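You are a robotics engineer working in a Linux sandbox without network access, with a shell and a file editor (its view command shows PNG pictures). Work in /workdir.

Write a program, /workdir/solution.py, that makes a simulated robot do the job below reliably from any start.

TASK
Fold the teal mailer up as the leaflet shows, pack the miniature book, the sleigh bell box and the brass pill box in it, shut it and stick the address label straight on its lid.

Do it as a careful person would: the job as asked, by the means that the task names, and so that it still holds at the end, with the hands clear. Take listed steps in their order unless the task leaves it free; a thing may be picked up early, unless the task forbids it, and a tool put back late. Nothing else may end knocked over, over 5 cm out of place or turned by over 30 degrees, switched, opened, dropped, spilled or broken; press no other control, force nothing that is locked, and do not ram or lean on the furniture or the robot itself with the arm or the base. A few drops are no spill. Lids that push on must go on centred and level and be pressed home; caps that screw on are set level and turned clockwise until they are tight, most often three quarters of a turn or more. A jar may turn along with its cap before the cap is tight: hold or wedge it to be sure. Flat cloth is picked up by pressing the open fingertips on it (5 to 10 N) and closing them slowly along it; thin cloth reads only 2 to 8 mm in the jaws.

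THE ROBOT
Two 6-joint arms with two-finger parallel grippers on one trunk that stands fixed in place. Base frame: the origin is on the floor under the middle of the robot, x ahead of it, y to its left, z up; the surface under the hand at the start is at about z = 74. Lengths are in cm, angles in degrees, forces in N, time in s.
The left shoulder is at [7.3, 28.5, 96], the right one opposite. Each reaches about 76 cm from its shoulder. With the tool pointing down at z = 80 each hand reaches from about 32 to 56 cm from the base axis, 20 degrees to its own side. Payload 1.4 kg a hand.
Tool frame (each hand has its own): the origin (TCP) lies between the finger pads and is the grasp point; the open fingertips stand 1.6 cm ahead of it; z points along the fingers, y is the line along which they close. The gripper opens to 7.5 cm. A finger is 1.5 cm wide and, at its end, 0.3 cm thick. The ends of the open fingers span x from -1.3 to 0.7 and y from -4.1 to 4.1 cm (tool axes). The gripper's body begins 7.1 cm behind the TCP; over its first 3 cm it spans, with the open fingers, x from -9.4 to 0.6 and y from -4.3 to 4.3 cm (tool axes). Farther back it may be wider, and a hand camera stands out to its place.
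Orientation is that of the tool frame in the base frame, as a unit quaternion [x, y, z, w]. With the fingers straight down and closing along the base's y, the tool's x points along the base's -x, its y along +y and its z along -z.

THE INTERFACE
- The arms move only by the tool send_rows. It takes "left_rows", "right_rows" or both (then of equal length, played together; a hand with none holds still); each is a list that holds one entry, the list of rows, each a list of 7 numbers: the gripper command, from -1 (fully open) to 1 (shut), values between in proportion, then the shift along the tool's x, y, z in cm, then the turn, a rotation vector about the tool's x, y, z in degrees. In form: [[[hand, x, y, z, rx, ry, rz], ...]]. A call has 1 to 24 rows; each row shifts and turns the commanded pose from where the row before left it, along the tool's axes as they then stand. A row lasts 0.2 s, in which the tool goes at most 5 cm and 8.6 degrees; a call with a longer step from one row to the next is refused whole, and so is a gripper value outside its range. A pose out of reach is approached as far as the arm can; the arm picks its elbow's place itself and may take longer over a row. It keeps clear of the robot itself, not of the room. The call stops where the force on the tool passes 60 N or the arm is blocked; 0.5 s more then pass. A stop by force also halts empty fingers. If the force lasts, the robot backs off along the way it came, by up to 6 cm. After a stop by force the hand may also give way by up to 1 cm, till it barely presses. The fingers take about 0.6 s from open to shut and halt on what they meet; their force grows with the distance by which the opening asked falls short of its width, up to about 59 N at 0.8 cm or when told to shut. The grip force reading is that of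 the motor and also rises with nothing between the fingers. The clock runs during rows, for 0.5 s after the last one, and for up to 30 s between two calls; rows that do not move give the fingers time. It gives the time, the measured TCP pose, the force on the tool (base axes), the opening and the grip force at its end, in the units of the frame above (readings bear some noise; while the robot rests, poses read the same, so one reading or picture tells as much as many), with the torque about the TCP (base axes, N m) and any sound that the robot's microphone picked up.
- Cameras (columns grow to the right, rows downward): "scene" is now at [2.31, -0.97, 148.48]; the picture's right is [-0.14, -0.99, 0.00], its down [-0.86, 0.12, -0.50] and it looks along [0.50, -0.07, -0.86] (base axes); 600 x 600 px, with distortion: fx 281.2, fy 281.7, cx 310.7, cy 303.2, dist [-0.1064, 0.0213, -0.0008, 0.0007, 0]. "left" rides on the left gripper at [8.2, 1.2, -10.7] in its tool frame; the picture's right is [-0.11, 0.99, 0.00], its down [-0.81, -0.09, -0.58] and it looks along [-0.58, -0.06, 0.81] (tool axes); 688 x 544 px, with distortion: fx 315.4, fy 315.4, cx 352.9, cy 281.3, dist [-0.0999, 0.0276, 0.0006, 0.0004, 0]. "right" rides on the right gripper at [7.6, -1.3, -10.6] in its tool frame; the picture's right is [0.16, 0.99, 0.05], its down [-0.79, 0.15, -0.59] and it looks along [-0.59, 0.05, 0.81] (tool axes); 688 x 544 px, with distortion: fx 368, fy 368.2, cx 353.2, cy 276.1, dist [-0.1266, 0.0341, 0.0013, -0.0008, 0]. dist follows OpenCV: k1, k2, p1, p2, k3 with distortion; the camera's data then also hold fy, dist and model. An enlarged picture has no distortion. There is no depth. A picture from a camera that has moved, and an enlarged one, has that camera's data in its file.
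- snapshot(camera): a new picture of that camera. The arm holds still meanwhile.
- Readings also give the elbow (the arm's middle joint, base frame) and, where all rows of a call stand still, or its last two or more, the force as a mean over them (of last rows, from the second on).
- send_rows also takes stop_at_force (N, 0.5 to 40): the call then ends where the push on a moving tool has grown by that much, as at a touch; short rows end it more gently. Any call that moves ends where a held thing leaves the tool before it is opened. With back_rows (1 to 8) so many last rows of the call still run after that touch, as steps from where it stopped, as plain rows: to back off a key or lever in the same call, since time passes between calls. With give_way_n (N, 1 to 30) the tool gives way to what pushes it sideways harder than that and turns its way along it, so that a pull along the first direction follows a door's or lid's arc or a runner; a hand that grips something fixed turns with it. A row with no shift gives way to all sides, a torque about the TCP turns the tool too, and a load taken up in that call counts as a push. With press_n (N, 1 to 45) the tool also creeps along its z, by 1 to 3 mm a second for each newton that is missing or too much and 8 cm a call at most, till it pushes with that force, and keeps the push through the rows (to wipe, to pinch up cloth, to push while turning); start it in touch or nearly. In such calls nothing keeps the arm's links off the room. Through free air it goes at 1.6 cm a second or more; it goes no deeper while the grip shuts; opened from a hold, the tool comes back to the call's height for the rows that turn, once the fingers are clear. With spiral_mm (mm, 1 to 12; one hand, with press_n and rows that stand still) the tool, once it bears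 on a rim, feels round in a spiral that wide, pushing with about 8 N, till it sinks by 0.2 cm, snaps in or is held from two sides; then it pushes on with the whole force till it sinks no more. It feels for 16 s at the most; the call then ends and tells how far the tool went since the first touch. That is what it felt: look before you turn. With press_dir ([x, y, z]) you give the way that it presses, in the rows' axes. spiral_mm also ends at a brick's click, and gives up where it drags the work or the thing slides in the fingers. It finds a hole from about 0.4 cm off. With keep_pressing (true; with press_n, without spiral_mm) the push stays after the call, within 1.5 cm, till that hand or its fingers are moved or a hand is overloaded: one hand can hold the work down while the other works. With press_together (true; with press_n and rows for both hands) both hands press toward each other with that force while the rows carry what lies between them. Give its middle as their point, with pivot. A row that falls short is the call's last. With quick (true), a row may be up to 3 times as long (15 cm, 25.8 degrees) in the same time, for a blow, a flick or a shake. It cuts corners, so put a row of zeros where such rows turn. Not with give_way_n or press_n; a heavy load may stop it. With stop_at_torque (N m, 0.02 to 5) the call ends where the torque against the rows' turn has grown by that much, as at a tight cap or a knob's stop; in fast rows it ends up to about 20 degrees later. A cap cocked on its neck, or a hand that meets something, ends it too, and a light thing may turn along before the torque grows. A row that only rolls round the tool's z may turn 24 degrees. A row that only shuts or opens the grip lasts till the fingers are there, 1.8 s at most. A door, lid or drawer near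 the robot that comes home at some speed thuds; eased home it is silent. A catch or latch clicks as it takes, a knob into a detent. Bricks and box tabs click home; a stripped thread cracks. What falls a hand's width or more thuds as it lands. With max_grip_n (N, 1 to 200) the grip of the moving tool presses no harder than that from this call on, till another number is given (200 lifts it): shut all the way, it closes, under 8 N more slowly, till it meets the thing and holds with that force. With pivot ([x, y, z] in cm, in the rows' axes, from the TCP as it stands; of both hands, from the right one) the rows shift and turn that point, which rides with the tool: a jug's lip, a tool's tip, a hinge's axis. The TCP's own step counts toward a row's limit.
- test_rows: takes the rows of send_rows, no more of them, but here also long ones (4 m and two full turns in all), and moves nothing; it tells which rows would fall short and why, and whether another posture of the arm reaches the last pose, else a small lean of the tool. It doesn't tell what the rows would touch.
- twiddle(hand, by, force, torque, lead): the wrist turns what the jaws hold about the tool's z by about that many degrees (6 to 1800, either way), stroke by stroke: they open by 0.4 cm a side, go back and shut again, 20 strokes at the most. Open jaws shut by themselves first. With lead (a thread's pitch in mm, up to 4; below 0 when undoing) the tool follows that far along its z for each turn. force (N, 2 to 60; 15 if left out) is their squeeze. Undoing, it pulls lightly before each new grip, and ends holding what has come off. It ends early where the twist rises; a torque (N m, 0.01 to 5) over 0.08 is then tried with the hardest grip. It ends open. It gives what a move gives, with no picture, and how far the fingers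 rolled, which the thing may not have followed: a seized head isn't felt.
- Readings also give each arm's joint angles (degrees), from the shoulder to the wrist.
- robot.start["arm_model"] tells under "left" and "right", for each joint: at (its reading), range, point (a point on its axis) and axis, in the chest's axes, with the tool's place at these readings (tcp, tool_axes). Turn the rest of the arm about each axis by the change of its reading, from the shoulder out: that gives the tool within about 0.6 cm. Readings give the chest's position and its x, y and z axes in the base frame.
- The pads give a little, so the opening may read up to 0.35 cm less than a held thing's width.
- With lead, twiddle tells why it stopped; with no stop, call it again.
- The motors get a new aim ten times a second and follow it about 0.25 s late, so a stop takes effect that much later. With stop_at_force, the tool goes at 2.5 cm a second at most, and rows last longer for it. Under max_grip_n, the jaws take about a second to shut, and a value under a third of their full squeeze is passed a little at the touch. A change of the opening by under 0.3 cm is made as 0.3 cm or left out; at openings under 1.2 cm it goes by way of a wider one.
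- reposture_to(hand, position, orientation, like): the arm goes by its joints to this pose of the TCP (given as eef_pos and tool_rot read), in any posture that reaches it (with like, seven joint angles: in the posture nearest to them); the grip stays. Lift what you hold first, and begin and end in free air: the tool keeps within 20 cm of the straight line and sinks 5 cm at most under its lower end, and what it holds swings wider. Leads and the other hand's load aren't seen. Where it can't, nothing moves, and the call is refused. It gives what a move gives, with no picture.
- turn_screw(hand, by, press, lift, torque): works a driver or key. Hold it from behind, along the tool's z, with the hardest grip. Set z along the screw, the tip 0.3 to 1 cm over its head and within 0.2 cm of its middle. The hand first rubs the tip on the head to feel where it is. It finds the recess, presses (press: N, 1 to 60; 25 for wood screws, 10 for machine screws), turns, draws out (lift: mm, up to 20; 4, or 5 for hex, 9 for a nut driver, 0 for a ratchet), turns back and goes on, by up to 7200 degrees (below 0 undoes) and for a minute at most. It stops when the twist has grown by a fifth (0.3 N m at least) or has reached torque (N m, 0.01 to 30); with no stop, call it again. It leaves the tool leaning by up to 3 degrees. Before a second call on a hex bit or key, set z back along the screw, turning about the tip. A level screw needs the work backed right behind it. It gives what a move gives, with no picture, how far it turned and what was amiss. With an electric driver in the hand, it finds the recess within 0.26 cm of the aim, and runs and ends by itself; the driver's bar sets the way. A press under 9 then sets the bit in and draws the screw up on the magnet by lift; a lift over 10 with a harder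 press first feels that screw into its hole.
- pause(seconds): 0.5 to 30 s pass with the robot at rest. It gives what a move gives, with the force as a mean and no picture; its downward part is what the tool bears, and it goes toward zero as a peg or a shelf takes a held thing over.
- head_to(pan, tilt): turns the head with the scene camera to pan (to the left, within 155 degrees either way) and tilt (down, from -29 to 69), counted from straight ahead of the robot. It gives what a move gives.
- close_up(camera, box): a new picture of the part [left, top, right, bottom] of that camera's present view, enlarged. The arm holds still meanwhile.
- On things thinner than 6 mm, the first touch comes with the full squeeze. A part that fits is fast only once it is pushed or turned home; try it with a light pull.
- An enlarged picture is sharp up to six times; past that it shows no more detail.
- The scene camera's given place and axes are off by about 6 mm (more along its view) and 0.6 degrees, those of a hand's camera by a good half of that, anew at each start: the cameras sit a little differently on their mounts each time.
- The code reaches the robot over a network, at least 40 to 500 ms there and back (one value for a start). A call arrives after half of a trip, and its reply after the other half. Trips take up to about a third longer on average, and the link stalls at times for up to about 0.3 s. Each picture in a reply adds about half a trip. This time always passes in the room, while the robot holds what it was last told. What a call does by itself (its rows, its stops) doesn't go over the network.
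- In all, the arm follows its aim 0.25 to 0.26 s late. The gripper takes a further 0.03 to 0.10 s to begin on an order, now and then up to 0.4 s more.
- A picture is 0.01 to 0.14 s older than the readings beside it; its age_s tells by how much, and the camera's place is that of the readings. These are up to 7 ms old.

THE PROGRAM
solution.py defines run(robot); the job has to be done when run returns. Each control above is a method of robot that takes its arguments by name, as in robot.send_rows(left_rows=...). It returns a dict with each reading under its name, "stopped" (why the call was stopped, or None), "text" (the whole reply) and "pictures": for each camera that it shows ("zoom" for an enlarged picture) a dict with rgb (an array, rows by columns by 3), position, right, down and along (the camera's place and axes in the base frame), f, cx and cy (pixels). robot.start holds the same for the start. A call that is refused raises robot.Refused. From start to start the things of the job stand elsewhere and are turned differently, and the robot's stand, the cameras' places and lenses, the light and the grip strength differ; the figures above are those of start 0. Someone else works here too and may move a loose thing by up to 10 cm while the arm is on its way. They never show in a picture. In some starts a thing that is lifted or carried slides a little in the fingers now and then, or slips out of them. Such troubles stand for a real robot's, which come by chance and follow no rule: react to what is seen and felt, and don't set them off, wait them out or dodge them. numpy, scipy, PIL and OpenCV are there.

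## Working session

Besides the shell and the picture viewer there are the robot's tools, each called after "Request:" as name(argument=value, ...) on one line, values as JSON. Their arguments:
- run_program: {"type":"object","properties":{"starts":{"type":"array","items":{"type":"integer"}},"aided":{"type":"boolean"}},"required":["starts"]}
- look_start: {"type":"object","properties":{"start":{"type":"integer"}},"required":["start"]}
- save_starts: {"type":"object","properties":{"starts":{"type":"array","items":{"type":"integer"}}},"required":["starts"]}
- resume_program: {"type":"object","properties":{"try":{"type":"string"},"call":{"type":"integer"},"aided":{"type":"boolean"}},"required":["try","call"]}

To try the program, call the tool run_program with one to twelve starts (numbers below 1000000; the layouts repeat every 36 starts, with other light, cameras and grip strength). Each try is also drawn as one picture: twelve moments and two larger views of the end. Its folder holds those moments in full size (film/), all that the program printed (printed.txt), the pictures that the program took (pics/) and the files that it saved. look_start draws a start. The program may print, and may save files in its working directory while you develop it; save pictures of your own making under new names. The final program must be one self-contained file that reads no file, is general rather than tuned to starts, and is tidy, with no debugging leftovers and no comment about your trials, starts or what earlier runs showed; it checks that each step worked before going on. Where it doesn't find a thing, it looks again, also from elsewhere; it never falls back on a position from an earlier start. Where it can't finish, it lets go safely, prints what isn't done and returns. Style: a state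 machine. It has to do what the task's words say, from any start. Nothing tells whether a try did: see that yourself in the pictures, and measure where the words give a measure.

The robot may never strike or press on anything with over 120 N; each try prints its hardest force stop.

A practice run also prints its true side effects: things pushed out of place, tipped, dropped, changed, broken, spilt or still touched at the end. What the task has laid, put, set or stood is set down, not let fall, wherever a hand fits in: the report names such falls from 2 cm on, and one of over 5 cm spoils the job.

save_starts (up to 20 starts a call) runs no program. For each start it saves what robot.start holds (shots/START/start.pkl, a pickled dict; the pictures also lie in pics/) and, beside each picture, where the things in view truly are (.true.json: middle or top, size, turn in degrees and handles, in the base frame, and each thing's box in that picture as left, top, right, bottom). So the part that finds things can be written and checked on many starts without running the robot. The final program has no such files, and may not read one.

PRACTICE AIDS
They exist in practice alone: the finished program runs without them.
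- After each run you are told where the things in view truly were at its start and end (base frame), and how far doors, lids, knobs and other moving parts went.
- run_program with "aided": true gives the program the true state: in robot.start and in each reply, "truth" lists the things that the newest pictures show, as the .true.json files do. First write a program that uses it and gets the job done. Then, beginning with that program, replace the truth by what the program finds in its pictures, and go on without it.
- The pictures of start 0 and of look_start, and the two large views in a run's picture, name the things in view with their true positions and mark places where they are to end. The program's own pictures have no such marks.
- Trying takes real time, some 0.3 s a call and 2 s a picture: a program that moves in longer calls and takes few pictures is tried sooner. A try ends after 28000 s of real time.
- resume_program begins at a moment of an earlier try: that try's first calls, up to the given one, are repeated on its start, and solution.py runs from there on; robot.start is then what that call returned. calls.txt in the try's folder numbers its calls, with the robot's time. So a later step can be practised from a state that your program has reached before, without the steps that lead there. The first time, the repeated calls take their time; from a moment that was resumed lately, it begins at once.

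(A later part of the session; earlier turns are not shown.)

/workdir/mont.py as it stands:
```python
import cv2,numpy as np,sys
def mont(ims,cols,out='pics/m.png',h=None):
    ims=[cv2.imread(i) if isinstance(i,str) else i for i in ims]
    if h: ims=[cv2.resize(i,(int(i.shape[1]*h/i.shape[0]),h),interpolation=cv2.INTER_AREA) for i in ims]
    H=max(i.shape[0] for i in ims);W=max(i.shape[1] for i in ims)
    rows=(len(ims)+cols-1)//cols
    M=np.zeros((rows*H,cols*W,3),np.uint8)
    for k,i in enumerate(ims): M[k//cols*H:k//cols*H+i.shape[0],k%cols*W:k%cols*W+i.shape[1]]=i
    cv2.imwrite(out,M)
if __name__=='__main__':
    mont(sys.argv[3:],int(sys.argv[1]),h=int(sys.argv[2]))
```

```bash
cd /workdir && cat src/a_base.py src/c_model.py src/d_rig.py
```

```text
import math
import re
from collections import namedtuple
from contextlib import suppress
from functools import partial
from itertools import product

import numpy as np
import cv2
from scipy.spatial.transform import Rotation
from scipy.optimize import least_squares

HANDS = ("left", "right")
X, Y, Z = np.eye(3)


def unit(v):
    v = np.asarray(v, float)
    return v / np.linalg.norm(v)


def turn(axis, degrees):
    return cv2.Rodrigues(np.radians(degrees) * np.asarray(axis, float))[0]


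def rotvec(R):
    return np.degrees(Rotation.from_matrix(R[:3, :3]).as_rotvec())


def pose(R=np.eye(3), p=(0, 0, 0)):
    T = np.eye(4)
    T[:3, :3], T[:3, 3] = R, p
    return T


def inv(T):
    return pose(T[:3, :3].T, -T[:3, :3].T @ T[:3, 3])


def apply(T, points):
    return np.asarray(points, float) @ T[:3, :3].T + T[:3, 3]


def about(point, axis, degrees):
    R = turn(axis, degrees)
    return pose(R, point - R @ np.asarray(point, float))


# The mailer's frame: x to its right, y toward the lid, z up from the table under its floor.
CARD = 0.3
HALF_LONG, HALF_WIDE, HIGH = 9.82, 5.9, 6.31
EAR_X, WING_X, WING, ROLL = 9.49, 8.72, 5.33, 0.67
LID_Y, TUCK_Y = 12.23, 23.66


def mirrored(points, sx=1, sy=1):
    return [(sx * x, sy * y) for x, y in points]


def cut_pattern():
    """Each panel's parent, a point on its crease, the way it extends, and its outline."""
    def across(points):
        return points + mirrored(points, sx=-1)[::-1]

    def along(points):
        return points + mirrored(points, sy=-1)[::-1]

    top, inner = HALF_LONG + HIGH, HALF_LONG + HIGH + ROLL
    ear = [(EAR_X, 6.3), (14.5, 6.3), (14.9, 6.7), (14.9, 10.4), (12.42, 11.76), (EAR_X, 11.93)]
    wing = [(WING_X, 12.47), (9.55, 12.6), (10.4, 12.97), (11.2, 13.55), (12.1, 14.45), (13.05, 15.7),
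            (14.05, 17.27), (14.05, 21.1), (WING_X, 22.95)]
    panels = {
        "floor": (None, (0, 0), Y, across([(HALF_LONG, -HALF_WIDE), (HALF_LONG, HALF_WIDE)])),
        "front": ("floor", (0, -HALF_WIDE), -Y,
                  across([(0.3, -11.1), (0.85, -11.5), (1.05, -12.14), (EAR_X, -12.14), (EAR_X, -HALF_WIDE)])),
        "back": ("floor", (0, HALF_WIDE), Y, across([(EAR_X, HALF_WIDE), (EAR_X, LID_Y)])),
        "lid": ("back", (0, LID_Y), Y, across([(WING_X, LID_Y), (WING_X, TUCK_Y)])),
        "tuck": ("lid", (0, TUCK_Y), Y,
                 across([(8.22, TUCK_Y), (8.22, 26.95), (8.04, 27.87), (7.52, 28.65), (6.74, 29.17), (5.82, 29.35)])),
    }
    for s in (-1, 1):
        panels["outer", s] = ("floor", (s * HALF_LONG, 0), s * X,
                              mirrored(along([(HALF_LONG, HALF_WIDE), (10.4, 6.05), (top, 6.05)]), s))
        panels["top", s] = (("outer", s), (s * top, 0), s * X, mirrored(along([(top, 5.63), (inner, 5.61)]), s))
        panels["inner", s] = (("top", s), (s * inner, 0), s * X, mirrored(along([(inner, 5.61), (22.8, 5.33)]), s))
        panels["front ear", s] = ("front", (s * EAR_X, 0), s * X, mirrored(ear, s, -1))
        panels["back ear", s] = ("back", (s * EAR_X, 0), s * X, mirrored(ear, s))
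        panels["wing", s] = ("lid", (s * WING_X, 0), s * X, mirrored(wing, s))
    return panels


PANELS = cut_pattern()
SLOTS = [mirrored([(8.88, 1.86), (9.36, 1.86), (9.36, 4.33), (8.88, 4.33)], sx, sy)
         for sx in (-1, 1) for sy in (-1, 1)]


def folded(angles):
    """For each panel, the motion that takes it from the flat blank to its folded place."""
    places = {}
    for name, (parent, crease, outward, _) in PANELS.items():
        places[name] = np.eye(4) if parent is None else places[parent] @ about(
            np.array([*crease, CARD / 2]), (outward[1], -outward[0], 0), angles.get(name, 0.0))
    return places


class Picture:
    """A picture with its camera's lens and pose."""

    def __init__(self, data):
        self.rgb = np.asarray(data["rgb"])
        axes = Rotation.from_matrix(np.array([data["right"], data["down"], data["along"]]).T).as_matrix()
        self.T = pose(axes, data["position"])
        self.focal = np.array([data["f"], data.get("fy", data["f"])])
        self.centre = np.array([data["cx"], data["cy"]])
        self.dist = np.array(data.get("dist", np.zeros(5)), float)
        self.hidden = np.zeros(self.rgb.shape[:2], np.uint8)

    def hide(self, solids):
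        """Marks the pixels that convex solids cover, each given by its corners."""
        for corners in solids:
            local = apply(inv(self.T), corners)
            local = local[local[:, 2] > 0.2 * np.linalg.norm(local, axis=1)]
            if len(local) > 2:
                cv2.fillConvexPoly(self.hidden, cv2.convexHull(self.pixels(local).astype(np.int32)), 1)

    def pixels(self, points):
        """Pixels of points that are given in the camera's own frame."""
        depth = np.maximum(points[..., 2], 0.05)
        x, y = points[..., 0] / depth, points[..., 1] / depth
        k1, k2, p1, p2, _ = self.dist
        r = np.minimum(x * x + y * y, 4.0)
        gain = 1 + k1 * r + k2 * r * r
        bent = np.stack([x * gain + 2 * p1 * x * y + p2 * (r + 2 * x * x),
                         y * gain + 2 * p2 * x * y + p1 * (r + 2 * y * y)], -1)
        return np.clip(bent * self.focal + self.centre, -2e4, 2e4)

    def project(self, points):
        return self.pixels(apply(inv(self.T), points))

    def rays(self, pixels):
        flat = (np.asarray(pixels, float).reshape(-1, 1, 2) - self.centre) / self.focal
        flat = cv2.undistortPoints(flat, np.eye(3), self.dist).reshape(-1, 2)
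        return np.c_[flat, np.ones(len(flat))] @ self.T[:3, :3].T

    def on_level(self, points, z):
        """Where the lines of sight through points meet a level."""
        rays = points - self.T[:3, 3]
        return self.T[:3, 3] + rays * ((z - self.T[2, 3]) / rays[:, 2:])

    def shows(self, pixels, margin=2):
        size = np.array(self.rgb.shape[1::-1])
        cells = np.clip(np.round(pixels), 0, size - 1).astype(int)
        return (((pixels >= margin) & (pixels <= size - 1 - margin)).all(-1)
                & (self.hidden[cells[..., 1], cells[..., 0]] == 0))


def sample(image, pixels):
    pixels = pixels.astype(np.float32)
    return cv2.remap(image, pixels[..., 0], pixels[..., 1], cv2.INTER_LINEAR, borderMode=cv2.BORDER_REPLICATE)


class Trouble(Exception):
    """A step of the job cannot be carried out."""


OPEN = 7.5
FRICTION_LAG = np.array([0.14, 0.33, 0.27, 0.2, 0.3, 0.3])
JOINT_STIFFNESS = np.array([78.0, 78.0, 78.0, 11.0, 11.0, 11.0])
TIP, FLANK = np.array([0.1, 0.0, 1.6]), np.array([-1.6, 0.0, 0.9])
MID_POSTURE = np.array([0.0, 30.0, 100.0, 35.0, 0.0, 0.0])
# Spreads of an arm's errors: joint zeros, gains and bends, swivel play, link lengths, base, camera aim.
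ARM_SPREAD = np.repeat([2.5, 0.25, 0.2, 0.15, 0.23, 0.9, 0.8, 0.3], [6, 6, 6, 1, 4, 3, 3, 3])


def twist(x, centre=np.zeros(3)):
    return pose(p=x[:3]) @ about(centre, x[3:], 1.0)


def block(xs, ys, zs):
    return np.array(list(product(xs, ys, zs)), float)


def between(A, B, share):
    return pose(A[:3, :3] @ turn(rotvec(inv(A) @ B), share), A[:3, 3] + share * (B[:3, 3] - A[:3, 3]))


def apart(A, B):
    return np.linalg.norm(A[:3, 3] - B[:3, 3]), np.linalg.norm(rotvec(inv(A) @ B))


class Boxes:
    """Obstacles, each given by a frame and the corners that it bounds."""

    def __init__(self, boxes):
        self.frames = np.array([inv(frame) for frame, _ in boxes])
        self.low, self.high = (np.array([[bound(corners, 0)] for _, corners in boxes]) for bound in (np.min, np.max))

    def gaps(self, points):
        """Each point's distance from the nearest box, negative inside."""
        local = points @ self.frames[:, :3, :3].transpose(0, 2, 1) + self.frames[:, None, :3, 3]
        beyond = np.maximum(self.low - local, local - self.high)
        return (np.linalg.norm(np.maximum(beyond, 0), axis=2) + np.minimum(beyond.max(2), 0)).min(0)


CHEST = Boxes([(np.eye(4), block((-12, 16), (-42, 42), (87, 90)))])
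# Shifts of the hand at the start and at the end of a swing.
DETOURS = sorted(product((0 * Z, 8 * Z, 15 * Z, 8 * X, 8 * Z - 7 * X), repeat=2), key=lambda pair: np.abs(pair).sum())

# A hand's pose, its opening (None keeps it) and the force in newtons that its fingertips exert there.
Station = namedtuple("Station", "pose opening push", defaults=(None, (0.0, 0.0, 0.0)))


class Arm:
    """An arm's readings and command, and the calibration that links them to the hand's true pose."""

    def __init__(self, start, name):
        self.name, self.side = name, 1 if name == "right" else -1
        self.kinematics = Kinematics(start, name)
        self.read(start)
        self.command, self.grip, self.adrift = self.reading, self.opening, True
        self.given_mount = inv(self.reading) @ Picture(start["pictures"][name]).T
        self.camera_at = self.given_mount[:3, 3]
        self.errors, self.lead = np.zeros(len(ARM_SPREAD)), np.zeros(6)
        self.sightings = []
        self.aim, self.push = self.pose(), np.zeros(3)

    def read(self, reply):
        self.reading = pose(Rotation.from_quat(reply[self.name + "_tool_rot"]).as_matrix(),
                            reply[self.name + "_eef_pos"])
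        self.opening = reply[self.name + "_opening"]
        self.force = np.array(reply[self.name + "_contact_force"])

    def mount(self):
        return pose(self.given_mount[:3, :3] @ turn(self.errors[29:], 1.0), self.camera_at)

    def model(self, q, play, slopes=False):
        """The true tool pose at these joint readings, and if asked how it changes with the errors."""
        e = self.errors
        swing = (q - MID_POSTURE - [35 * self.side, 0, 0, 0, 0, 0]) / [50, 50, 50, 50, 50, 80]
        T, points, axes = self.kinematics.chain(
            q + e[:6] + e[6:12] * swing + e[12:18] * swing ** 2 + np.eye(6)[0] * e[18] * play)
        links = np.diff(points[:5], axis=0) / self.kinematics.lengths[:, None]
        T = twist(e[23:29], points[0]) @ pose(p=e[19:23] @ links) @ T
        if not slopes:
            return T
        camera = T @ self.mount()
        joints = np.c_[np.radians(np.cross(axes, camera[:3, 3] - points)), axes]
        base = np.c_[np.radians(np.cross(np.eye(3), camera[:3, 3] - points[0])), np.eye(3)]
        return T, np.vstack([joints, joints * swing[:, None], joints * swing[:, None] ** 2, joints[0] * play,
                             np.c_[links, 0 * links], np.eye(6)[:3], base,
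                             np.c_[np.zeros((3, 3)), camera[:3, :3].T]]).T

    def play(self):
        return self.lead[0] / FRICTION_LAG[0]

    def at(self, q):
        return self.model(q, self.play())

    def pose(self):
        return self.at(self.kinematics.solve(self.reading)[0])

    def joints_for(self, T):
        """The joint readings at which the hand truly has this pose, and their spare range."""
        q, spare = self.kinematics.solve(T)
        for _ in range(3):
            q, spare = self.kinematics.solve(self.kinematics.chain(q + self.errors[:6])[0]
                                             @ inv(self.model(q, self.play())) @ T, self.errors[:6])
        return q, spare

    def within_reach(self, T, spot=TIP, spare=3.0, most=20):
        """The pose, leaned toward the shoulder and rolled about a spot of the hand as far as the joints need."""
        point = apply(T, spot)
        axis = unit(np.cross(point - self.kinematics.base, Z))
        for lean in range(most):
            option = about(point, axis, lean) @ T
            q, left = self.joints_for(option)
            excess = abs(q[5]) + spare + 0.5 - self.kinematics.range[5, 1]
            if 0 < excess < 15:
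                option = option @ about(spot, Z, -excess * np.sign(q[5]))
                left = self.joints_for(option)[1]
            if left >= spare:
                return option
        return T

    def give(self, q):
        """By how many degrees each joint yields to a newton at the fingertips, along each axis."""
        T, points, axes = self.kinematics.chain(q)
        return np.degrees(np.cross(axes, apply(T, TIP) - points) / 100 / JOINT_STIFFNESS[:, None])

    def pushing(self):
        """The force that the fingertips exert, from how far the joints lag behind their command."""
        q, wanted = (self.kinematics.solve(T)[0] for T in (self.reading, self.command))
        return np.linalg.lstsq(self.give(q), wanted - self.lead - q, rcond=None)[0]

    def solids(self):
        """Convex hulls around the arm; the first five, the gripper, show in its own camera."""
        T, half = self.pose(), self.opening / 2
        parts = [block((-9.7, 0.9), (-4.6, 4.6), (-10.5, -6.8))]
        for s in (-1, 1):
            parts += [np.vstack([block((-0.6, 0.8), (half - 0.15, half + 0.45), (1.75,)),
                                 block((-6.5, 0.9), (half - 0.15, half + 2.2), (-4.4,))]) * [1, s, 1],
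                      block((-9.6, 0.9), (half - 0.15, half + 2.4), (-7, -4.2)) * [1, s, 1]]
        parts += [block((-8, -1), (-3.5, 3.5), (-20, -10)),
                  np.vstack([block((-1, 0), (-1.2, 1.2), (-13, -10)),
                             self.camera_at + block((-2, 3), (-2.3, 2.3), (-3.5, 1))])]
        joints, cube = self.kinematics.chain(self.kinematics.solve(T)[0])[1], block(*[(-4, 4)] * 3)
        return [apply(T, part) for part in parts] + [np.vstack([a + cube, b + cube])
                                                     for a, b in zip(joints[1:4], joints[2:5])]

    def gaps(self, q, opening, obstacles):
        """About how many cm a posture keeps from the joints' ends, and each part from the chest and obstacles."""
        def balls(T, joints):
            return np.vstack([joints[2:5], (joints[2] + joints[3]) / 2, apply(T, parts)])

        parts = np.vstack([self.camera_at, block((-8, -4.4, -1), (-3.5, 3.5), (-8,)),
                           *(block((x,), (-opening / 2, opening / 2), (z,)) for x, z in ((-1.5, -3), (0, 1)))])
        radii = np.repeat([4, 2, 0.6], [4, 9, 2])
        true = balls(self.at(q), self.kinematics.chain(q + self.errors[:6])[1])
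        chest = np.minimum(CHEST.gaps(true), CHEST.gaps(balls(*self.kinematics.chain(q)[:2]))) - 1.5
        nearest = np.minimum(obstacles.gaps(true), chest)
        return np.r_[((self.kinematics.range - q[:, None]) * [-1, 1]).min() / 3, nearest - radii]

    def room(self, T, obstacles):
        """The least of those gaps at a pose, the fingers' apart."""
        q, spare = self.joints_for(T)
        return min(spare / 3, self.gaps(q, OPEN, obstacles)[:-4].min())

    def way(self, end, opening, obstacles, speed):
        """Postures, a row apart, that lead to an end posture directly or else by the freest detour."""
        start, best = self.joints_for(self.aim)[0], None
        wanted = np.minimum(np.minimum(self.gaps(start, opening, obstacles), self.gaps(end, opening, obstacles)), 2.5)
        for first, last in DETOURS:
            marks = [start, *(self.joints_for(pose(p=shift) @ self.at(q))[0]
                              for shift, q in ((first, start), (last, end)) if np.any(shift)), end]
            postures = []
            for a, b in zip(marks, marks[1:]):
                poses = [self.at(q) for q in np.linspace(a, b, 5)]
                rows = 4 * max(max(np.divide(apart(A, B), (0.2 * speed, 7.6))) for A, B in zip(poses, poses[1:]))
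                postures += [*np.linspace(a, b, max(1, math.ceil(rows)) + 1)[1:]]
            lack = max((wanted - self.gaps(q, opening, obstacles)).max() for q in postures)
            if best is None or lack < best[0] - 0.3:
                best = lack, postures
            if best[0] < 0.6:
                break
        log('way', self.name, best[0], first, last) if best[0] > .6 else 0
        return best[1]

    def calibrate(self):
        """Fits the errors to the camera poses that were measured against the mailer."""
        for _ in range(5):
            H, g = np.diag(ARM_SPREAD ** -2.0), -self.errors / ARM_SPREAD ** 2
            for q, play, seen, spread in self.sightings:
                T, J = self.model(q, play, slopes=True)
                camera = T @ self.mount()
                miss = np.r_[seen[:3, 3] - camera[:3, 3], rotvec(seen @ inv(camera))]
                weight = np.linalg.inv(spread + 0.08 ** 2 * np.eye(6))
                H, g = H + J.T @ weight @ J, g + J.T @ weight @ miss
            self.errors = self.errors + np.linalg.solve(H, g)


class Rig:
    """Moves the hands along paths of true poses and takes pictures."""

    def __init__(self, robot):
        self.robot = robot
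        self.left, self.right = (Arm(robot.start, name) for name in HANDS)
        self.arms = {-1: self.left, 1: self.right}
        self.scene_mount = np.eye(4)
        self.clicks = 0

    def take(self, reply):
        for arm in self.arms.values():
            arm.read(reply)
        self.clicks += reply["text"].count("click")
        return reply

    def wait(self, seconds=0.5):
        self.take(self.robot.pause(seconds=seconds))

    def move(self, paths, speed=10.0, **options):
        """Leads hands through their stations or plain poses, all in step."""
        tracks = {arm: [Station(arm.aim, arm.grip, arm.push)] for arm in paths}
        for stations in zip(*paths.values()):
            legs = {}
            for arm, station in zip(paths, stations):
                start, (T, opening, push) = tracks[arm][-1], station if isinstance(station, tuple) else Station(station)
                legs[arm] = (start, Station(T, start.opening if opening is None else opening, np.array(push, float)))
            rows = max(max(np.divide((*apart(a.pose, b.pose), np.linalg.norm(a.push - b.push)),
                                     (0.2 * speed, min(7.0, 2.5 + 0.5 * speed), 2.5))) for a, b in legs.values())
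            rows = max(1, math.ceil(rows - 0.02))
            for arm, (a, b) in legs.items():
                tracks[arm] += [Station(between(a.pose, b.pose, share), a.opening + share * (b.opening - a.opening),
                                        a.push + share * (b.push - a.push)) for share in np.arange(1, rows + 1) / rows]
        return self.follow({arm: track[1:] for arm, track in tracks.items()}, options)

    def follow(self, tracks, options):
        tracks = {arm: [Station(arm.within_reach(T), *rest) for T, *rest in track] for arm, track in tracks.items()}
        joints = {arm: [arm.joints_for(T) for T, _, _ in [Station(arm.aim)] + track] for arm, track in tracks.items()}
        for arm, postures in joints.items():
            worst = min(postures[1:], key=lambda posture: posture[1])
            if worst[1] < 0.5:
                raise Trouble(f"the {arm.name} hand cannot reach along its path (joints {worst[0].round()})")
        first = 0
        while first < len(next(iter(tracks.values()))):
            rows = {arm.name + "_rows": [[self.row(arm, track[k], joints[arm][k][0], joints[arm][k + 1][0])
                                          for k in range(first, min(first + 24, len(track)))]]
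                    for arm, track in tracks.items()}
            reply = self.take(self.robot.send_rows(**rows, **options))
            let_go = re.search(r"row (\d+).*held thing left", reply["text"])
            first += int(let_go[1]) if let_go else 24
            if reply["stopped"] or "out of reach" in reply["text"]:
                for arm in tracks:
                    arm.command, arm.adrift = arm.reading, True
                    if not let_go:
                        arm.aim, arm.push = arm.pose(), np.zeros(3)
                if not let_go:
                    raise Trouble(f"a move was cut short ({reply['stopped'] or 'out of reach'})")

    def anchor(self, arm):
        """Gives a resting arm its commanded pose anew, since a stopped call leaves that pose in doubt."""
        self.take(self.robot.reposture_to(hand=arm.name, position=arm.command[:3, 3].tolist(),
                                          orientation=Rotation.from_matrix(arm.command[:3, :3]).as_quat().tolist()))
        arm.adrift = False

    @staticmethod
    def row(arm, station, before, after):
        """The row for one step; each joint's command leads by what friction and the push hold it back."""
        arm.aim, arm.grip, arm.push = station
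        arm.lead = np.clip(arm.lead + after - before, -FRICTION_LAG, FRICTION_LAG)
        command = arm.kinematics.chain(after + arm.lead + arm.give(after) @ arm.push)[0]
        step = inv(arm.command) @ command
        shift, spin = step[:3, 3], rotvec(step)
        share = 1 / max(1.0, np.linalg.norm(shift) / 4.9, np.linalg.norm(spin) / 8.5)
        arm.command = arm.command @ pose(turn(spin, share), shift * share)
        return [float(v) for v in (np.clip(1 - 2 * arm.grip / OPEN, -1, 1), *shift * share, *spin * share)]

    def picture(self, arm=None, box=None):
        """A picture from a hand's camera or the head's, with the camera's calibrated pose."""
        name = arm.name if arm else "scene"
        if box is None:
            picture = Picture(self.robot.snapshot(camera=name)["pictures"][name])
        else:
            picture = Picture(self.robot.close_up(camera=name, box=[int(v) for v in box])["pictures"]["zoom"])
        picture.arm = arm
        if arm:
            arm.reading = picture.T @ inv(arm.given_mount)
            picture.T = arm.pose() @ arm.mount()
        else:
            picture.T = picture.T @ self.scene_mount
        for other in self.arms.values():
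            picture.hide(other.solids()[:5] if other is arm else other.solids())
        return picture
```

```bash
cd /workdir && cat src/f_job.py src/y_try.py src/z_dev.py; cat ly; ./ly 098_start6 | tail -50
```

```text
def hand(lean=(0, 0), heading=0.0):
    """Fingers down with the gripper's bulge toward the heading, the top leaning by degrees toward (x, y)."""
    return turn([-lean[1], lean[0], 0], 1.0) @ turn(Z, heading) @ DOWN


def tip_at(point, R, spot=TIP):
    """The tool pose that puts a spot of the hand at a point."""
    return pose(R, point - R @ spot)


def polar(size, degrees):
    return size * np.array([math.cos(math.radians(degrees)), math.sin(math.radians(degrees))])


def backed(station, distance):
    """A station drawn back along the fingers."""
    return Station(station.pose @ pose(p=-distance * Z), station.opening)


def raised(station, height):
    return Station(pose(p=height * Z) @ station.pose, station.opening)


TABLE = block((-200, 200), (-200, 200), (-10, 0))
# Where a hand looks at the blank from: shift from its middle, lean and heading, as for the right hand.
VIEWS = (((0, 0, 14), (-10, -5), 20), ((-6, -6, 10), (0, 0), -20), ((-9, -10, 8), (-20, -20), -50),
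         ((6, -10, 7), (-5, 10), 0), ((12, 0, 12), (-25, -10), 30), ((3, 7, 6), (-10, -25), 60),
         ((-5, 6, 10), (10, -20), 95), ((-12, 0, 6), (-25, 0), 120), ((-6, -8, 6), (15, -10), 80),
         ((-10, -3, 7), (0, -35), 10))


class Bench:
    """What the robot knows of its work, and the moves and looks that all steps share."""

    def __init__(self, robot):
        self.rig = Rig(robot)
        self.arms = self.rig.arms
        self.scene = self.mailer = self.label = None
        self.table, self.fixtures, self.attempt = 74.0, {}, 0

    def obstacles(self, arm=None, place=None):
        """The table, the mailer at its own or another place, what stands around and, for an arm, the other hand."""
        boxes = [(pose(p=self.table * Z), TABLE), *self.fixtures.values()]
        if self.mailer:
            place = self.mailer.T if place is None else place
            boxes += zip((place @ T for T in folded(self.mailer.angles).values()), OUTLINES)
        if arm:
            other = self.arms[-arm.side]
            boxes += [(other.aim, block((-10, 1.5), (-5.5, 5.5), (-21, -4))),
                      (other.aim, other.camera_at + block((-8, 3), (-3, 3), (-3, 3)))]
        return Boxes(boxes)

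    def swing(self, goals, speed=18.0):
        """Brings hands to their stations or plain poses through free air."""
        ways = {}
        for arm, goal in goals.items():
            T, grip, _ = goal if isinstance(goal, Station) else Station(goal)
            grip = arm.grip if grip is None else grip
            end, spare = arm.joints_for(arm.within_reach(T))
            if spare < 0.5:
                raise Trouble(f"the {arm.name} hand cannot reach its station (joints {end.round()})")
            ways[arm] = [Station(arm.at(q), grip, np.zeros(3)) for q in arm.way(end, grip, self.obstacles(arm), speed)]
        rows = max(map(len, ways.values()))
        self.rig.follow({arm: way + way[-1:] * (rows - len(way)) for arm, way in ways.items()}, {})

    def rest(self, *arms):
        """Takes hands up and aside, out of the head's view."""
        self.swing({arm: pose(hand((-15, 10 * arm.side)), (28, -47 * arm.side, 103)) for arm in arms})
        for arm in arms:
            if arm.adrift:
                log('anchor', arm.name, arm.reading[:3, 3])
                self.rig.anchor(arm)
                log('anchored', arm.reading[:3, 3])

    def overview(self):
        """An enlarged picture of the mailer from the head."""
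        pixels = self.scene.project(np.vstack([*map(apply, self.mailer.places(), OUTLINES)]))
        middle, half = (pixels.min(0) + pixels.max(0)) / 2, np.ptp(pixels, axis=0).max() / 2 + 18
        return self.rig.picture(box=np.clip([*middle - half, *middle + half], 0, len(self.scene.rgb)))

    def look(self, ranges=(), slide=1.5, arms=()):
        """Measures the mailer's place and angles anew; ranges bound the creases that may have moved."""
        T, angles, results = self.mailer.T, self.mailer.angles, []
        for lost in (False, True):
            self.mailer.T, self.mailer.angles = T, dict(angles)
            if lost:
                search_mailer(self.mailer, self.rig.picture(), 16, range(-48, 49, 8))
            pictures = [self.overview(), *map(self.rig.picture, arms)]
            expected, matched = track_mailer(self.mailer, pictures, slide, dict(ranges))
            log('LOOK', self.mailer.T[:2, 3].round(1), round(rotvec(self.mailer.T)[2], 1), fmt({k: self.mailer.angles[k] for k in ranges}, -1), f'{matched.sum()}/{expected.sum():.0f}', *[f'{nm(n)}:{b}/{a:.0f}' for n, a, b in zip(NAMES, expected, matched) if n in ranges and b < .5 * a], '| true', truth_text())
            results.append((matched.sum() - 0.2 * expected.sum(), self.mailer.T, self.mailer.angles))
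            if matched.sum() >= 0.45 * expected.sum():
                return
        merit, self.mailer.T, self.mailer.angles = max(results, key=lambda result: result[0])
        if merit < 0:
            self.mailer.T, self.mailer.angles = T, angles
            raise Trouble("the mailer is lost from sight")

    def turn_head(self, pan, tilt):
        self.rig.take(self.rig.robot.head_to(pan=pan, tilt=tilt))
        self.scene = self.rig.picture()

    def find_blank(self):
        """Finds the flat blank, and by its known shape the table's height and the head camera's aim."""
        self.rest(*self.arms.values())
        self.turn_head(*((0, 62), (20, 55), (-20, 55))[self.attempt % 3])
        mailer = Mailer(pose(p=(42, 0, self.table)))
        if search_mailer(mailer, self.scene, 32, range(0, 360, 8)) < 0.45:
            return False
        self.mailer = mailer
        view = self.overview()
        given = view.T
        expected, matched, _ = fit_mailer(mailer, [view], 3.0, {}, [(1.5, 0.7)], (2.5, 1.5, 0.8, 0.4, 0.2))
        shift = pose(p=given[:3, 3] - view.T[:3, 3])
        mailer.T = shift @ mailer.T
        log('blank', mailer.T[:3, 3], rotvec(mailer.T)[2], matched.sum(), expected.sum(), truth_text())
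        if matched.sum() < 0.4 * expected.sum():
            return False
        self.table, self.rig.scene_mount = mailer.T[2, 3], inv(given) @ shift @ view.T
        return True

    def find_label(self, picture):
        """Finds the label on its feeder in a picture from the head."""
        rough, _ = match_label(picture, pose(p=(42, 28, self.table + FEEDER_HIGH)), 36, 0.4, range(-180, 1, 10))
        self.label, match = match_label(picture, rough, 2, 0.2, [*map(sum, product(range(0, 360, 90), range(-9, 10, 3)))])
        self.fixtures["feeder"] = self.label, np.vstack([FEEDER, LABEL])
        log('label', self.label[:3, 3], rotvec(self.label)[2], match, true_of('address label'))
        return match > 0.33

    def survey(self):
        """Finds what stands around the blank: the label's feeder, the tray and the open carton."""
        if self.attempt:
            self.turn_head(*((12, 58), (-12, 58), (0, 52))[self.attempt % 3])
            self.look()
        self.scene = picture = self.rig.picture()
        tops = [find_thing(picture, thing, pose(p=(42, -30, self.table + 2)), 34, 0.25) for thing in THINGS]
        middles = [found[0][:2, 3] for found in tops if found]
        if len(middles) < 2:
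            return False
        self.fixtures["tray"] = find_tray(picture, pose(p=(*np.mean(middles, 0), self.table)))
        T, match = find_carton(picture, pose(p=(64, 34, self.table)))
        if match > 0.45:
            self.fixtures["carton"] = T, CARTON
        log({k: (T[:2, 3].round(1), round(rotvec(T)[2])) for k, (T, _) in self.fixtures.items()}, match, true_of('order tray'))
        return self.find_label(picture)

    def calibrate(self, s):
        """Looks at the blank from many poses with one hand and fits that arm's errors."""
        arm, pictures, place = self.arms[s], [], self.mailer.T
        arm.sightings, arm.errors, arm.camera_at = [], 0 * arm.errors, arm.given_mount[:3, 3]
        arm.aim, obstacles = arm.pose(), self.obstacles()
        for shift, lean, heading in VIEWS:
            middle = apply(place, (0, 5, 0)) + np.multiply(shift, (1, s, 1))
            views = [arm.within_reach(pose(hand(np.multiply(lean, (1, s)), s * heading * share), middle + extra), TIP, 6, 50)
                     for extra in (0, 4 * X, 5 * Z, 9 * X, 5 * (X + Z + s * Y), 14 * X) for share in (1, 0.6)]
            self.swing({arm: Station(max(views, key=lambda T: min(arm.room(T, obstacles), 3)), OPEN)})
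            self.rig.wait()
            pictures.append(self.rig.picture(arm))
            reaches = (4.0, 3.0, 2.0) * (len(arm.sightings) < 2) + (1.5, 0.8, 0.4, 0.2, 0.2)
            expected, matched, spread = fit_mailer(self.mailer, pictures[-1:], 0.0, {}, [(2.0, 5.0)], reaches)
            log(arm.name, int(expected.sum()), matched.sum(), 'miss', pictures[-1].T[:3, 3] - (arm.pose() @ arm.mount())[:3, 3])
            if matched.sum() > max(80, 0.4 * expected.sum()):
                arm.sightings.append((arm.kinematics.solve(arm.reading)[0], arm.play(), pictures[-1].T, spread[3:, 3:]))
                arm.calibrate()
                arm.aim = arm.pose()
        for _ in range(3):
            arm.camera_at = sight_fingertips(arm, pictures)
            arm.calibrate()
        log(len(arm.sightings), 'camera', arm.camera_at - arm.given_mount[:3, 3], 'zeros', arm.errors[:6].round(1))
        self.rest(arm)
        self.look()
        return len(arm.sightings) >= 6 and apart(place, self.mailer.T)[0] < 0.4


def _peek(self, tag, *arms):
    self.overview()
    if PEEK: [self.rig.picture(arm) for arm in arms]
    self.feel(f'{tag} {truth_text()}', *arms[:1])
def _feel(self, tag, *arms):
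    log(tag, *[x for a in arms for x in ('|', apply(inv(self.mailer.T) @ a.pose(), TIP).round(1), (self.mailer.T[:3, :3].T @ a.pushing()).round(1), a.opening)])
def _checkpoint(self, name):
    self.rig.wait(); pickle.dump((name, plain(self)), open(f'ck{Spy.n:03d}.pkl', 'wb'))
def true_of(name): return [(*t['centre'], t['yaw'], t['tilt']) for t in Spy.truth or [] if name in t['name']][-1:]
Job.peek, Job.feel, Job.checkpoint, PEEK = _peek, _feel, _checkpoint, False


import pickle, traceback, time, glob
np.set_printoptions(precision=2, suppress=True, linewidth=220)
LOG = None
def log(*a):
    global LOG
    if LOG is None: LOG = open('log.txt', 'w')
    print(f'[{Spy.n}]', *[round(float(x), 2) if isinstance(x, (float, np.floating)) else x for x in a], file=LOG, flush=True)
SHORT = {'front wall': 'front', 'back wall': 'back', 'lid': 'lid', 'tuck flap': 'tuck'}
for _w, _s in (('left', -1), ('right', 1)):
    SHORT.update({f'{_w} outer wall': ('outer', _s), f'{_w} wall top': ('top', _s), f'{_w} inner wall': ('inner', _s), f'{_w} front ear': ('front ear', _s), f'{_w} back ear': ('back ear', _s), f'{_w} lid wing': ('wing', _s)})
def nm(n): return n if isinstance(n, str) else {'outer': 'O', 'top': 'T', 'inner': 'I', 'front ear': 'FE', 'back ear': 'BE', 'wing': 'W'}[n[0]] + 'l r'[n[1] + 1]
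def fmt(a, least=.9): return ' '.join(f'{nm(n)}={a[n]:.0f}' for n in NAMES if n in a and abs(a[n]) > least)
def truth_text():
    a, m = parse(Spy.truth)
    return fmt({k: v for k, v in a.items() if abs(v - 90) > (25 if 'ear' in k[0] else 4) or k in ('lid', 'tuck') or k[0] == 'wing'}, 2.5) + (f" @{m['centre'][0]},{m['centre'][1]},{m['yaw']:.0f}" + f" tilt{m['tilt']}" * (m['tilt'] > 0) if m else '')
def parse(truth):
    a, m = {}, None
    for t in truth or []:
        if t['name'][12:] in SHORT and t['name'].startswith('teal'): a[SHORT[t['name'][12:]]] = t['now']
        if t['name'] == 'teal mailer': m = t
    return a, m
class Spy:
    n = 0; truth = None; still = False
    def __init__(s, robot): s.r = robot; s.start = robot.start; s.Refused = robot.Refused
    def __getattr__(s, name):
        def f(**k):
            r = getattr(s.r, name)(**k); Spy.n += 1
            if r['pictures']:
                Spy.truth = (Spy.truth if Spy.still else []) + (r.get('truth') or [])
            Spy.still = bool(r['pictures'])
            extra = [l for l in r['text'].splitlines() if not l.startswith(('left_', 'right_', 'clock', 'chest', 'head pan', 'stops so far', 'left joints allow', 'right joints allow'))]
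            if extra and not r['pictures']: log('TEXT', extra)
            return r
        return f
_pic = Rig.picture
def _picture(self, arm=None, box=None):
    p = _pic(self, arm, box); tag = f'p{Spy.n:03d}_{arm.name[0] if arm else "s"}'
    cv2.imwrite(tag + '.jpg', p.rgb[..., ::-1], [cv2.IMWRITE_JPEG_QUALITY, 97, cv2.IMWRITE_JPEG_SAMPLING_FACTOR, cv2.IMWRITE_JPEG_SAMPLING_FACTOR_444])
    m = JOB.mailer
    pickle.dump(dict(T=p.T, focal=p.focal, centre=p.centre, dist=p.dist, hidden=cv2.imencode('.png', p.hidden)[1], truth=Spy.truth, M=m and (m.T, dict(m.angles)), hands={a.side: (a.pose(), a.opening) for a in self.arms.values()}), open(tag + '.pk', 'wb'))
    return p
Rig.picture = _picture
def plain(o):
    if type(o).__module__ == Arm.__module__ and not isinstance(o, type): return {'__c': type(o).__name__, **{k: plain(v) for k, v in vars(o).items() if k not in ('robot', 'teal', 'arm', 'arms')}}
    return o
def unplain(d):
    if isinstance(d, dict) and '__c' in d:
        o = object.__new__(globals()[d['__c']]); vars(o).update({k: unplain(v) for k, v in d.items() if k != '__c'}); return o
    return d
def restore(path, robot):
    state, d = pickle.load(open(path, 'rb')); job = unplain(d)
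    job.arms = job.rig.arms = {-1: job.rig.left, 1: job.rig.right}; job.rig.robot = robot; vars(job.rig).setdefault('clicks', 0)
    return state, job
def run(robot):
    global JOB
    robot = Spy(robot)
    if robot.start.get('clock', 1) > 0:
        clock = lambda r: float(open(f'/workdir/runs/{r[0]}/calls.txt').readlines()[int(r[1]) - 1].split()[1])
        r = min([(x + '::').split(':') for x in RESUME.split()], key=lambda r: abs(clock(r) - robot.start['clock']))
        state, job = restore(f'/workdir/runs/{r[0]}/ck{int(r[1]):03d}.pkl', robot); Spy.n = int(r[1]); state, stop = r[2].replace('_', ' ') or FROM or state, r[3].replace('_', ' ') or STOP
    else:
        state, stop, job = None, STOP, Job(robot)
    JOB = job
    full = lambda n: n and next(k for k in job.states() if n in k)
    try:
        job.run(full(state), full(stop) or None)
        log('END cpu', time.process_time())
    except Exception:
        log('\n'.join(l for l in traceback.format_exc().splitlines() if l.strip(' ~^'))[-700:])
#!/bin/bash
# ly run_start [from [to [width]]] : very compact log
cd /workdir; ./lx $1 ${2:-0} ${3:-9999} ${4:-130} | grep -vE '\] (skim|up |touch|pushed|goal|plan|way|left |right )' 
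[460] STATE make room for packing 
[469] STATE pack the pill box 
[472] at pill box [26.42 -0.98]
[474] at book [27.09 -8.72]
[476] at sleigh bell box [29.2 6.1]
[479] pill box [38.61 -23.66] -0.0 2.8 [(38.7, -23.4, 74.7, -108.0, 0)]
[482] down (180, 28, 0) 2.8 -0.02 Wr=6 @40.0,3.1,-90 | [26.9 -1.6 0.7] [-0.1 3.1 -7.2] 6.54
[488] over @40.0,3.1,-90 | [0.4 -2.5 8.5] [-0.5 0.5 -1. ] 4.59
[490] set @40.0,3.1,-90 | [0.7 -1.9 0.7] [-0.8 1.6 -4.1] 4.59
[494] at pill box [0.67 -1.95]
[495] STATE pack the sleigh bell box 
[498] at sleigh bell box [29.2 6.09]
[501] sleigh bell box [46.74 -26.32] 81.25 4.56 [(46.6, -26.5, 74.8, 81.0, 0)]
[504] down (180, 20, 0) 2.7 0.59 Wr=6 @40.0,3.1,-90 | [29.7 6.5 1.2] [0. 0.9 -5.4] 6.18
[510] over @40.0,3.1,-90 | [-4.9 0.2 9.9] [-0.5 0.5 -0.6] 4.38
[512] set @40.0,3.1,-90 | [-5.4 1.4 1.7] [0.1 1. -3.8] 4.38
[517] at sleigh bell box [-4.95 0.45]
[518] STATE pack the book 
[521] at book [27.09 -8.6 ]
[524] book [31.19 -24.3 ] -92.86 5.29 [(31.1, -23.9, 74.6, 177.0, 0)]
[527] down (180, 28, 0) 2.8 0.55 Wr=6 @40.0,3.1,-90 | [27. -9.3 1.2] [-3.4 2.9 -14.4] 6.87
[533] over Wr=6 @40.0,3.1,-90 | [6. -0.1 9.6] [0.3 1. -1. ] 5.13
[535] set Wr=6 @40.0,3.1,-90 | [5.2 1.2 1.4] [-0.5 1.7 -4.5] 5.13
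[539] at book [5.1 1.05]
[540] STATE make room for the lid 
[542] STATE fold the right wing 
[543] LOOK [40.1 2.8] -89.5 lid=-1 Wr=6 349/427 @39.9,3.0,-90
[555] over lid=-5 Wr=161 @39.9,3.0,-90 | [4.5 4.7 12.9] [-1.9 4.3 -2.2] 0.0
[561] LOOK [40.1 2.7] -89.5 lid=-2 Wr=93 353/450 lid:2/12 @39.9,2.9,-90
[562] STATE fold the left wing 
[563] LOOK [40.2 2.7] -89.5 lid=-2 Wl=1 361/456 lid:3/12 @39.9,2.9,-90
[575] over lid=-3 Wl=126 @42.2,2.7,-101 | [-5.2 5.4 13. ] [1.8 1.8 -1.4] 0.0
[581] LOOK [42.4 2.6] -101.3 lid=-2 Wl=73 385/483 lid:13/28 @42.2,2.7,-101
[582] STATE fold the left wing 1
[583] LOOK [42.4 2.6] -101.4 lid=-2 Wl=73 377/468 @42.2,2.7,-101
[591] over Wl=76 @42.7,2.9,-104 | [-5. 5.3 13.2] [0.9 2.2 -1.5] 0.0
[597] LOOK [42.9 2.7] -104.1 lid=-3 Wl=74 365/460 @42.7,2.9,-104
[599] END cpu 7.82
```

```bash
cd /workdir && ls runs/098_start6/ | tr '\n' ' ' | cut -c1-1500; echo; python3 mont.py 3 520 runs/098_start6/p555_s.jpg runs/098_start6/p575_s.jpg runs/098_start6/p591_s.jpg; sed -n 562,576p runs/098_start6/calls.txt | cut -c1-150
```

```text
calls.txt ck469.pkl ck495.pkl ck518.pkl ck540.pkl ck542.pkl ck562.pkl ck582.pkl film film.png log.txt p461_s.jpg p461_s.pk p468_s.jpg p468_s.pk p470_s.jpg p470_s.pk p471_s.jpg p471_s.pk p472_s.jpg p472_s.pk p473_s.jpg p473_s.pk p474_s.jpg p474_s.pk p475_s.jpg p475_s.pk p476_s.jpg p476_s.pk p479_r.jpg p479_r.pk p482_s.jpg p482_s.pk p488_s.jpg p488_s.pk p490_s.jpg p490_s.pk p493_s.jpg p493_s.pk p494_s.jpg p494_s.pk p496_s.jpg p496_s.pk p497_s.jpg p497_s.pk p498_s.jpg p498_s.pk p501_r.jpg p501_r.pk p504_s.jpg p504_s.pk p510_s.jpg p510_s.pk p512_s.jpg p512_s.pk p516_s.jpg p516_s.pk p517_s.jpg p517_s.pk p519_s.jpg p519_s.pk p520_s.jpg p520_s.pk p521_s.jpg p521_s.pk p524_r.jpg p524_r.pk p527_s.jpg p527_s.pk p533_s.jpg p533_s.pk p535_s.jpg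 p535_s.pk p538_s.jpg p538_s.pk p539_s.jpg p539_s.pk p541_s.jpg p541_s.pk p543_s.jpg p543_s.pk p545_s.jpg p545_s.pk p555_s.jpg p555_s.pk p561_s.jpg p561_s.pk p563_s.jpg p563_s.pk p565_s.jpg p565_s.pk p575_s.jpg p575_s.pk p581_s.jpg p581_s.pk p583_s.jpg p583_s.pk p585_s.jpg p585_s.pk p591_s.jpg p591_s.pk p597_s.jpg p597_s.pk pics printed.txt solution.py 

562 1093.0 s pause
563 1093.1 s close_up
564 1096.7 s send_rows
565 1096.9 s close_up
566 1098.7 s send_rows
567 1102.0 s send_rows
568 1105.5 s send_rows
569 1107.3 s send_rows
570 1110.0 s send_rows
571 1114.3 s send_rows
572 1117.5 s send_rows
573 1120.6 s send_rows
574 1124.1 s send_rows
575 1124.2 s close_up
576 1128.0 s pause
```

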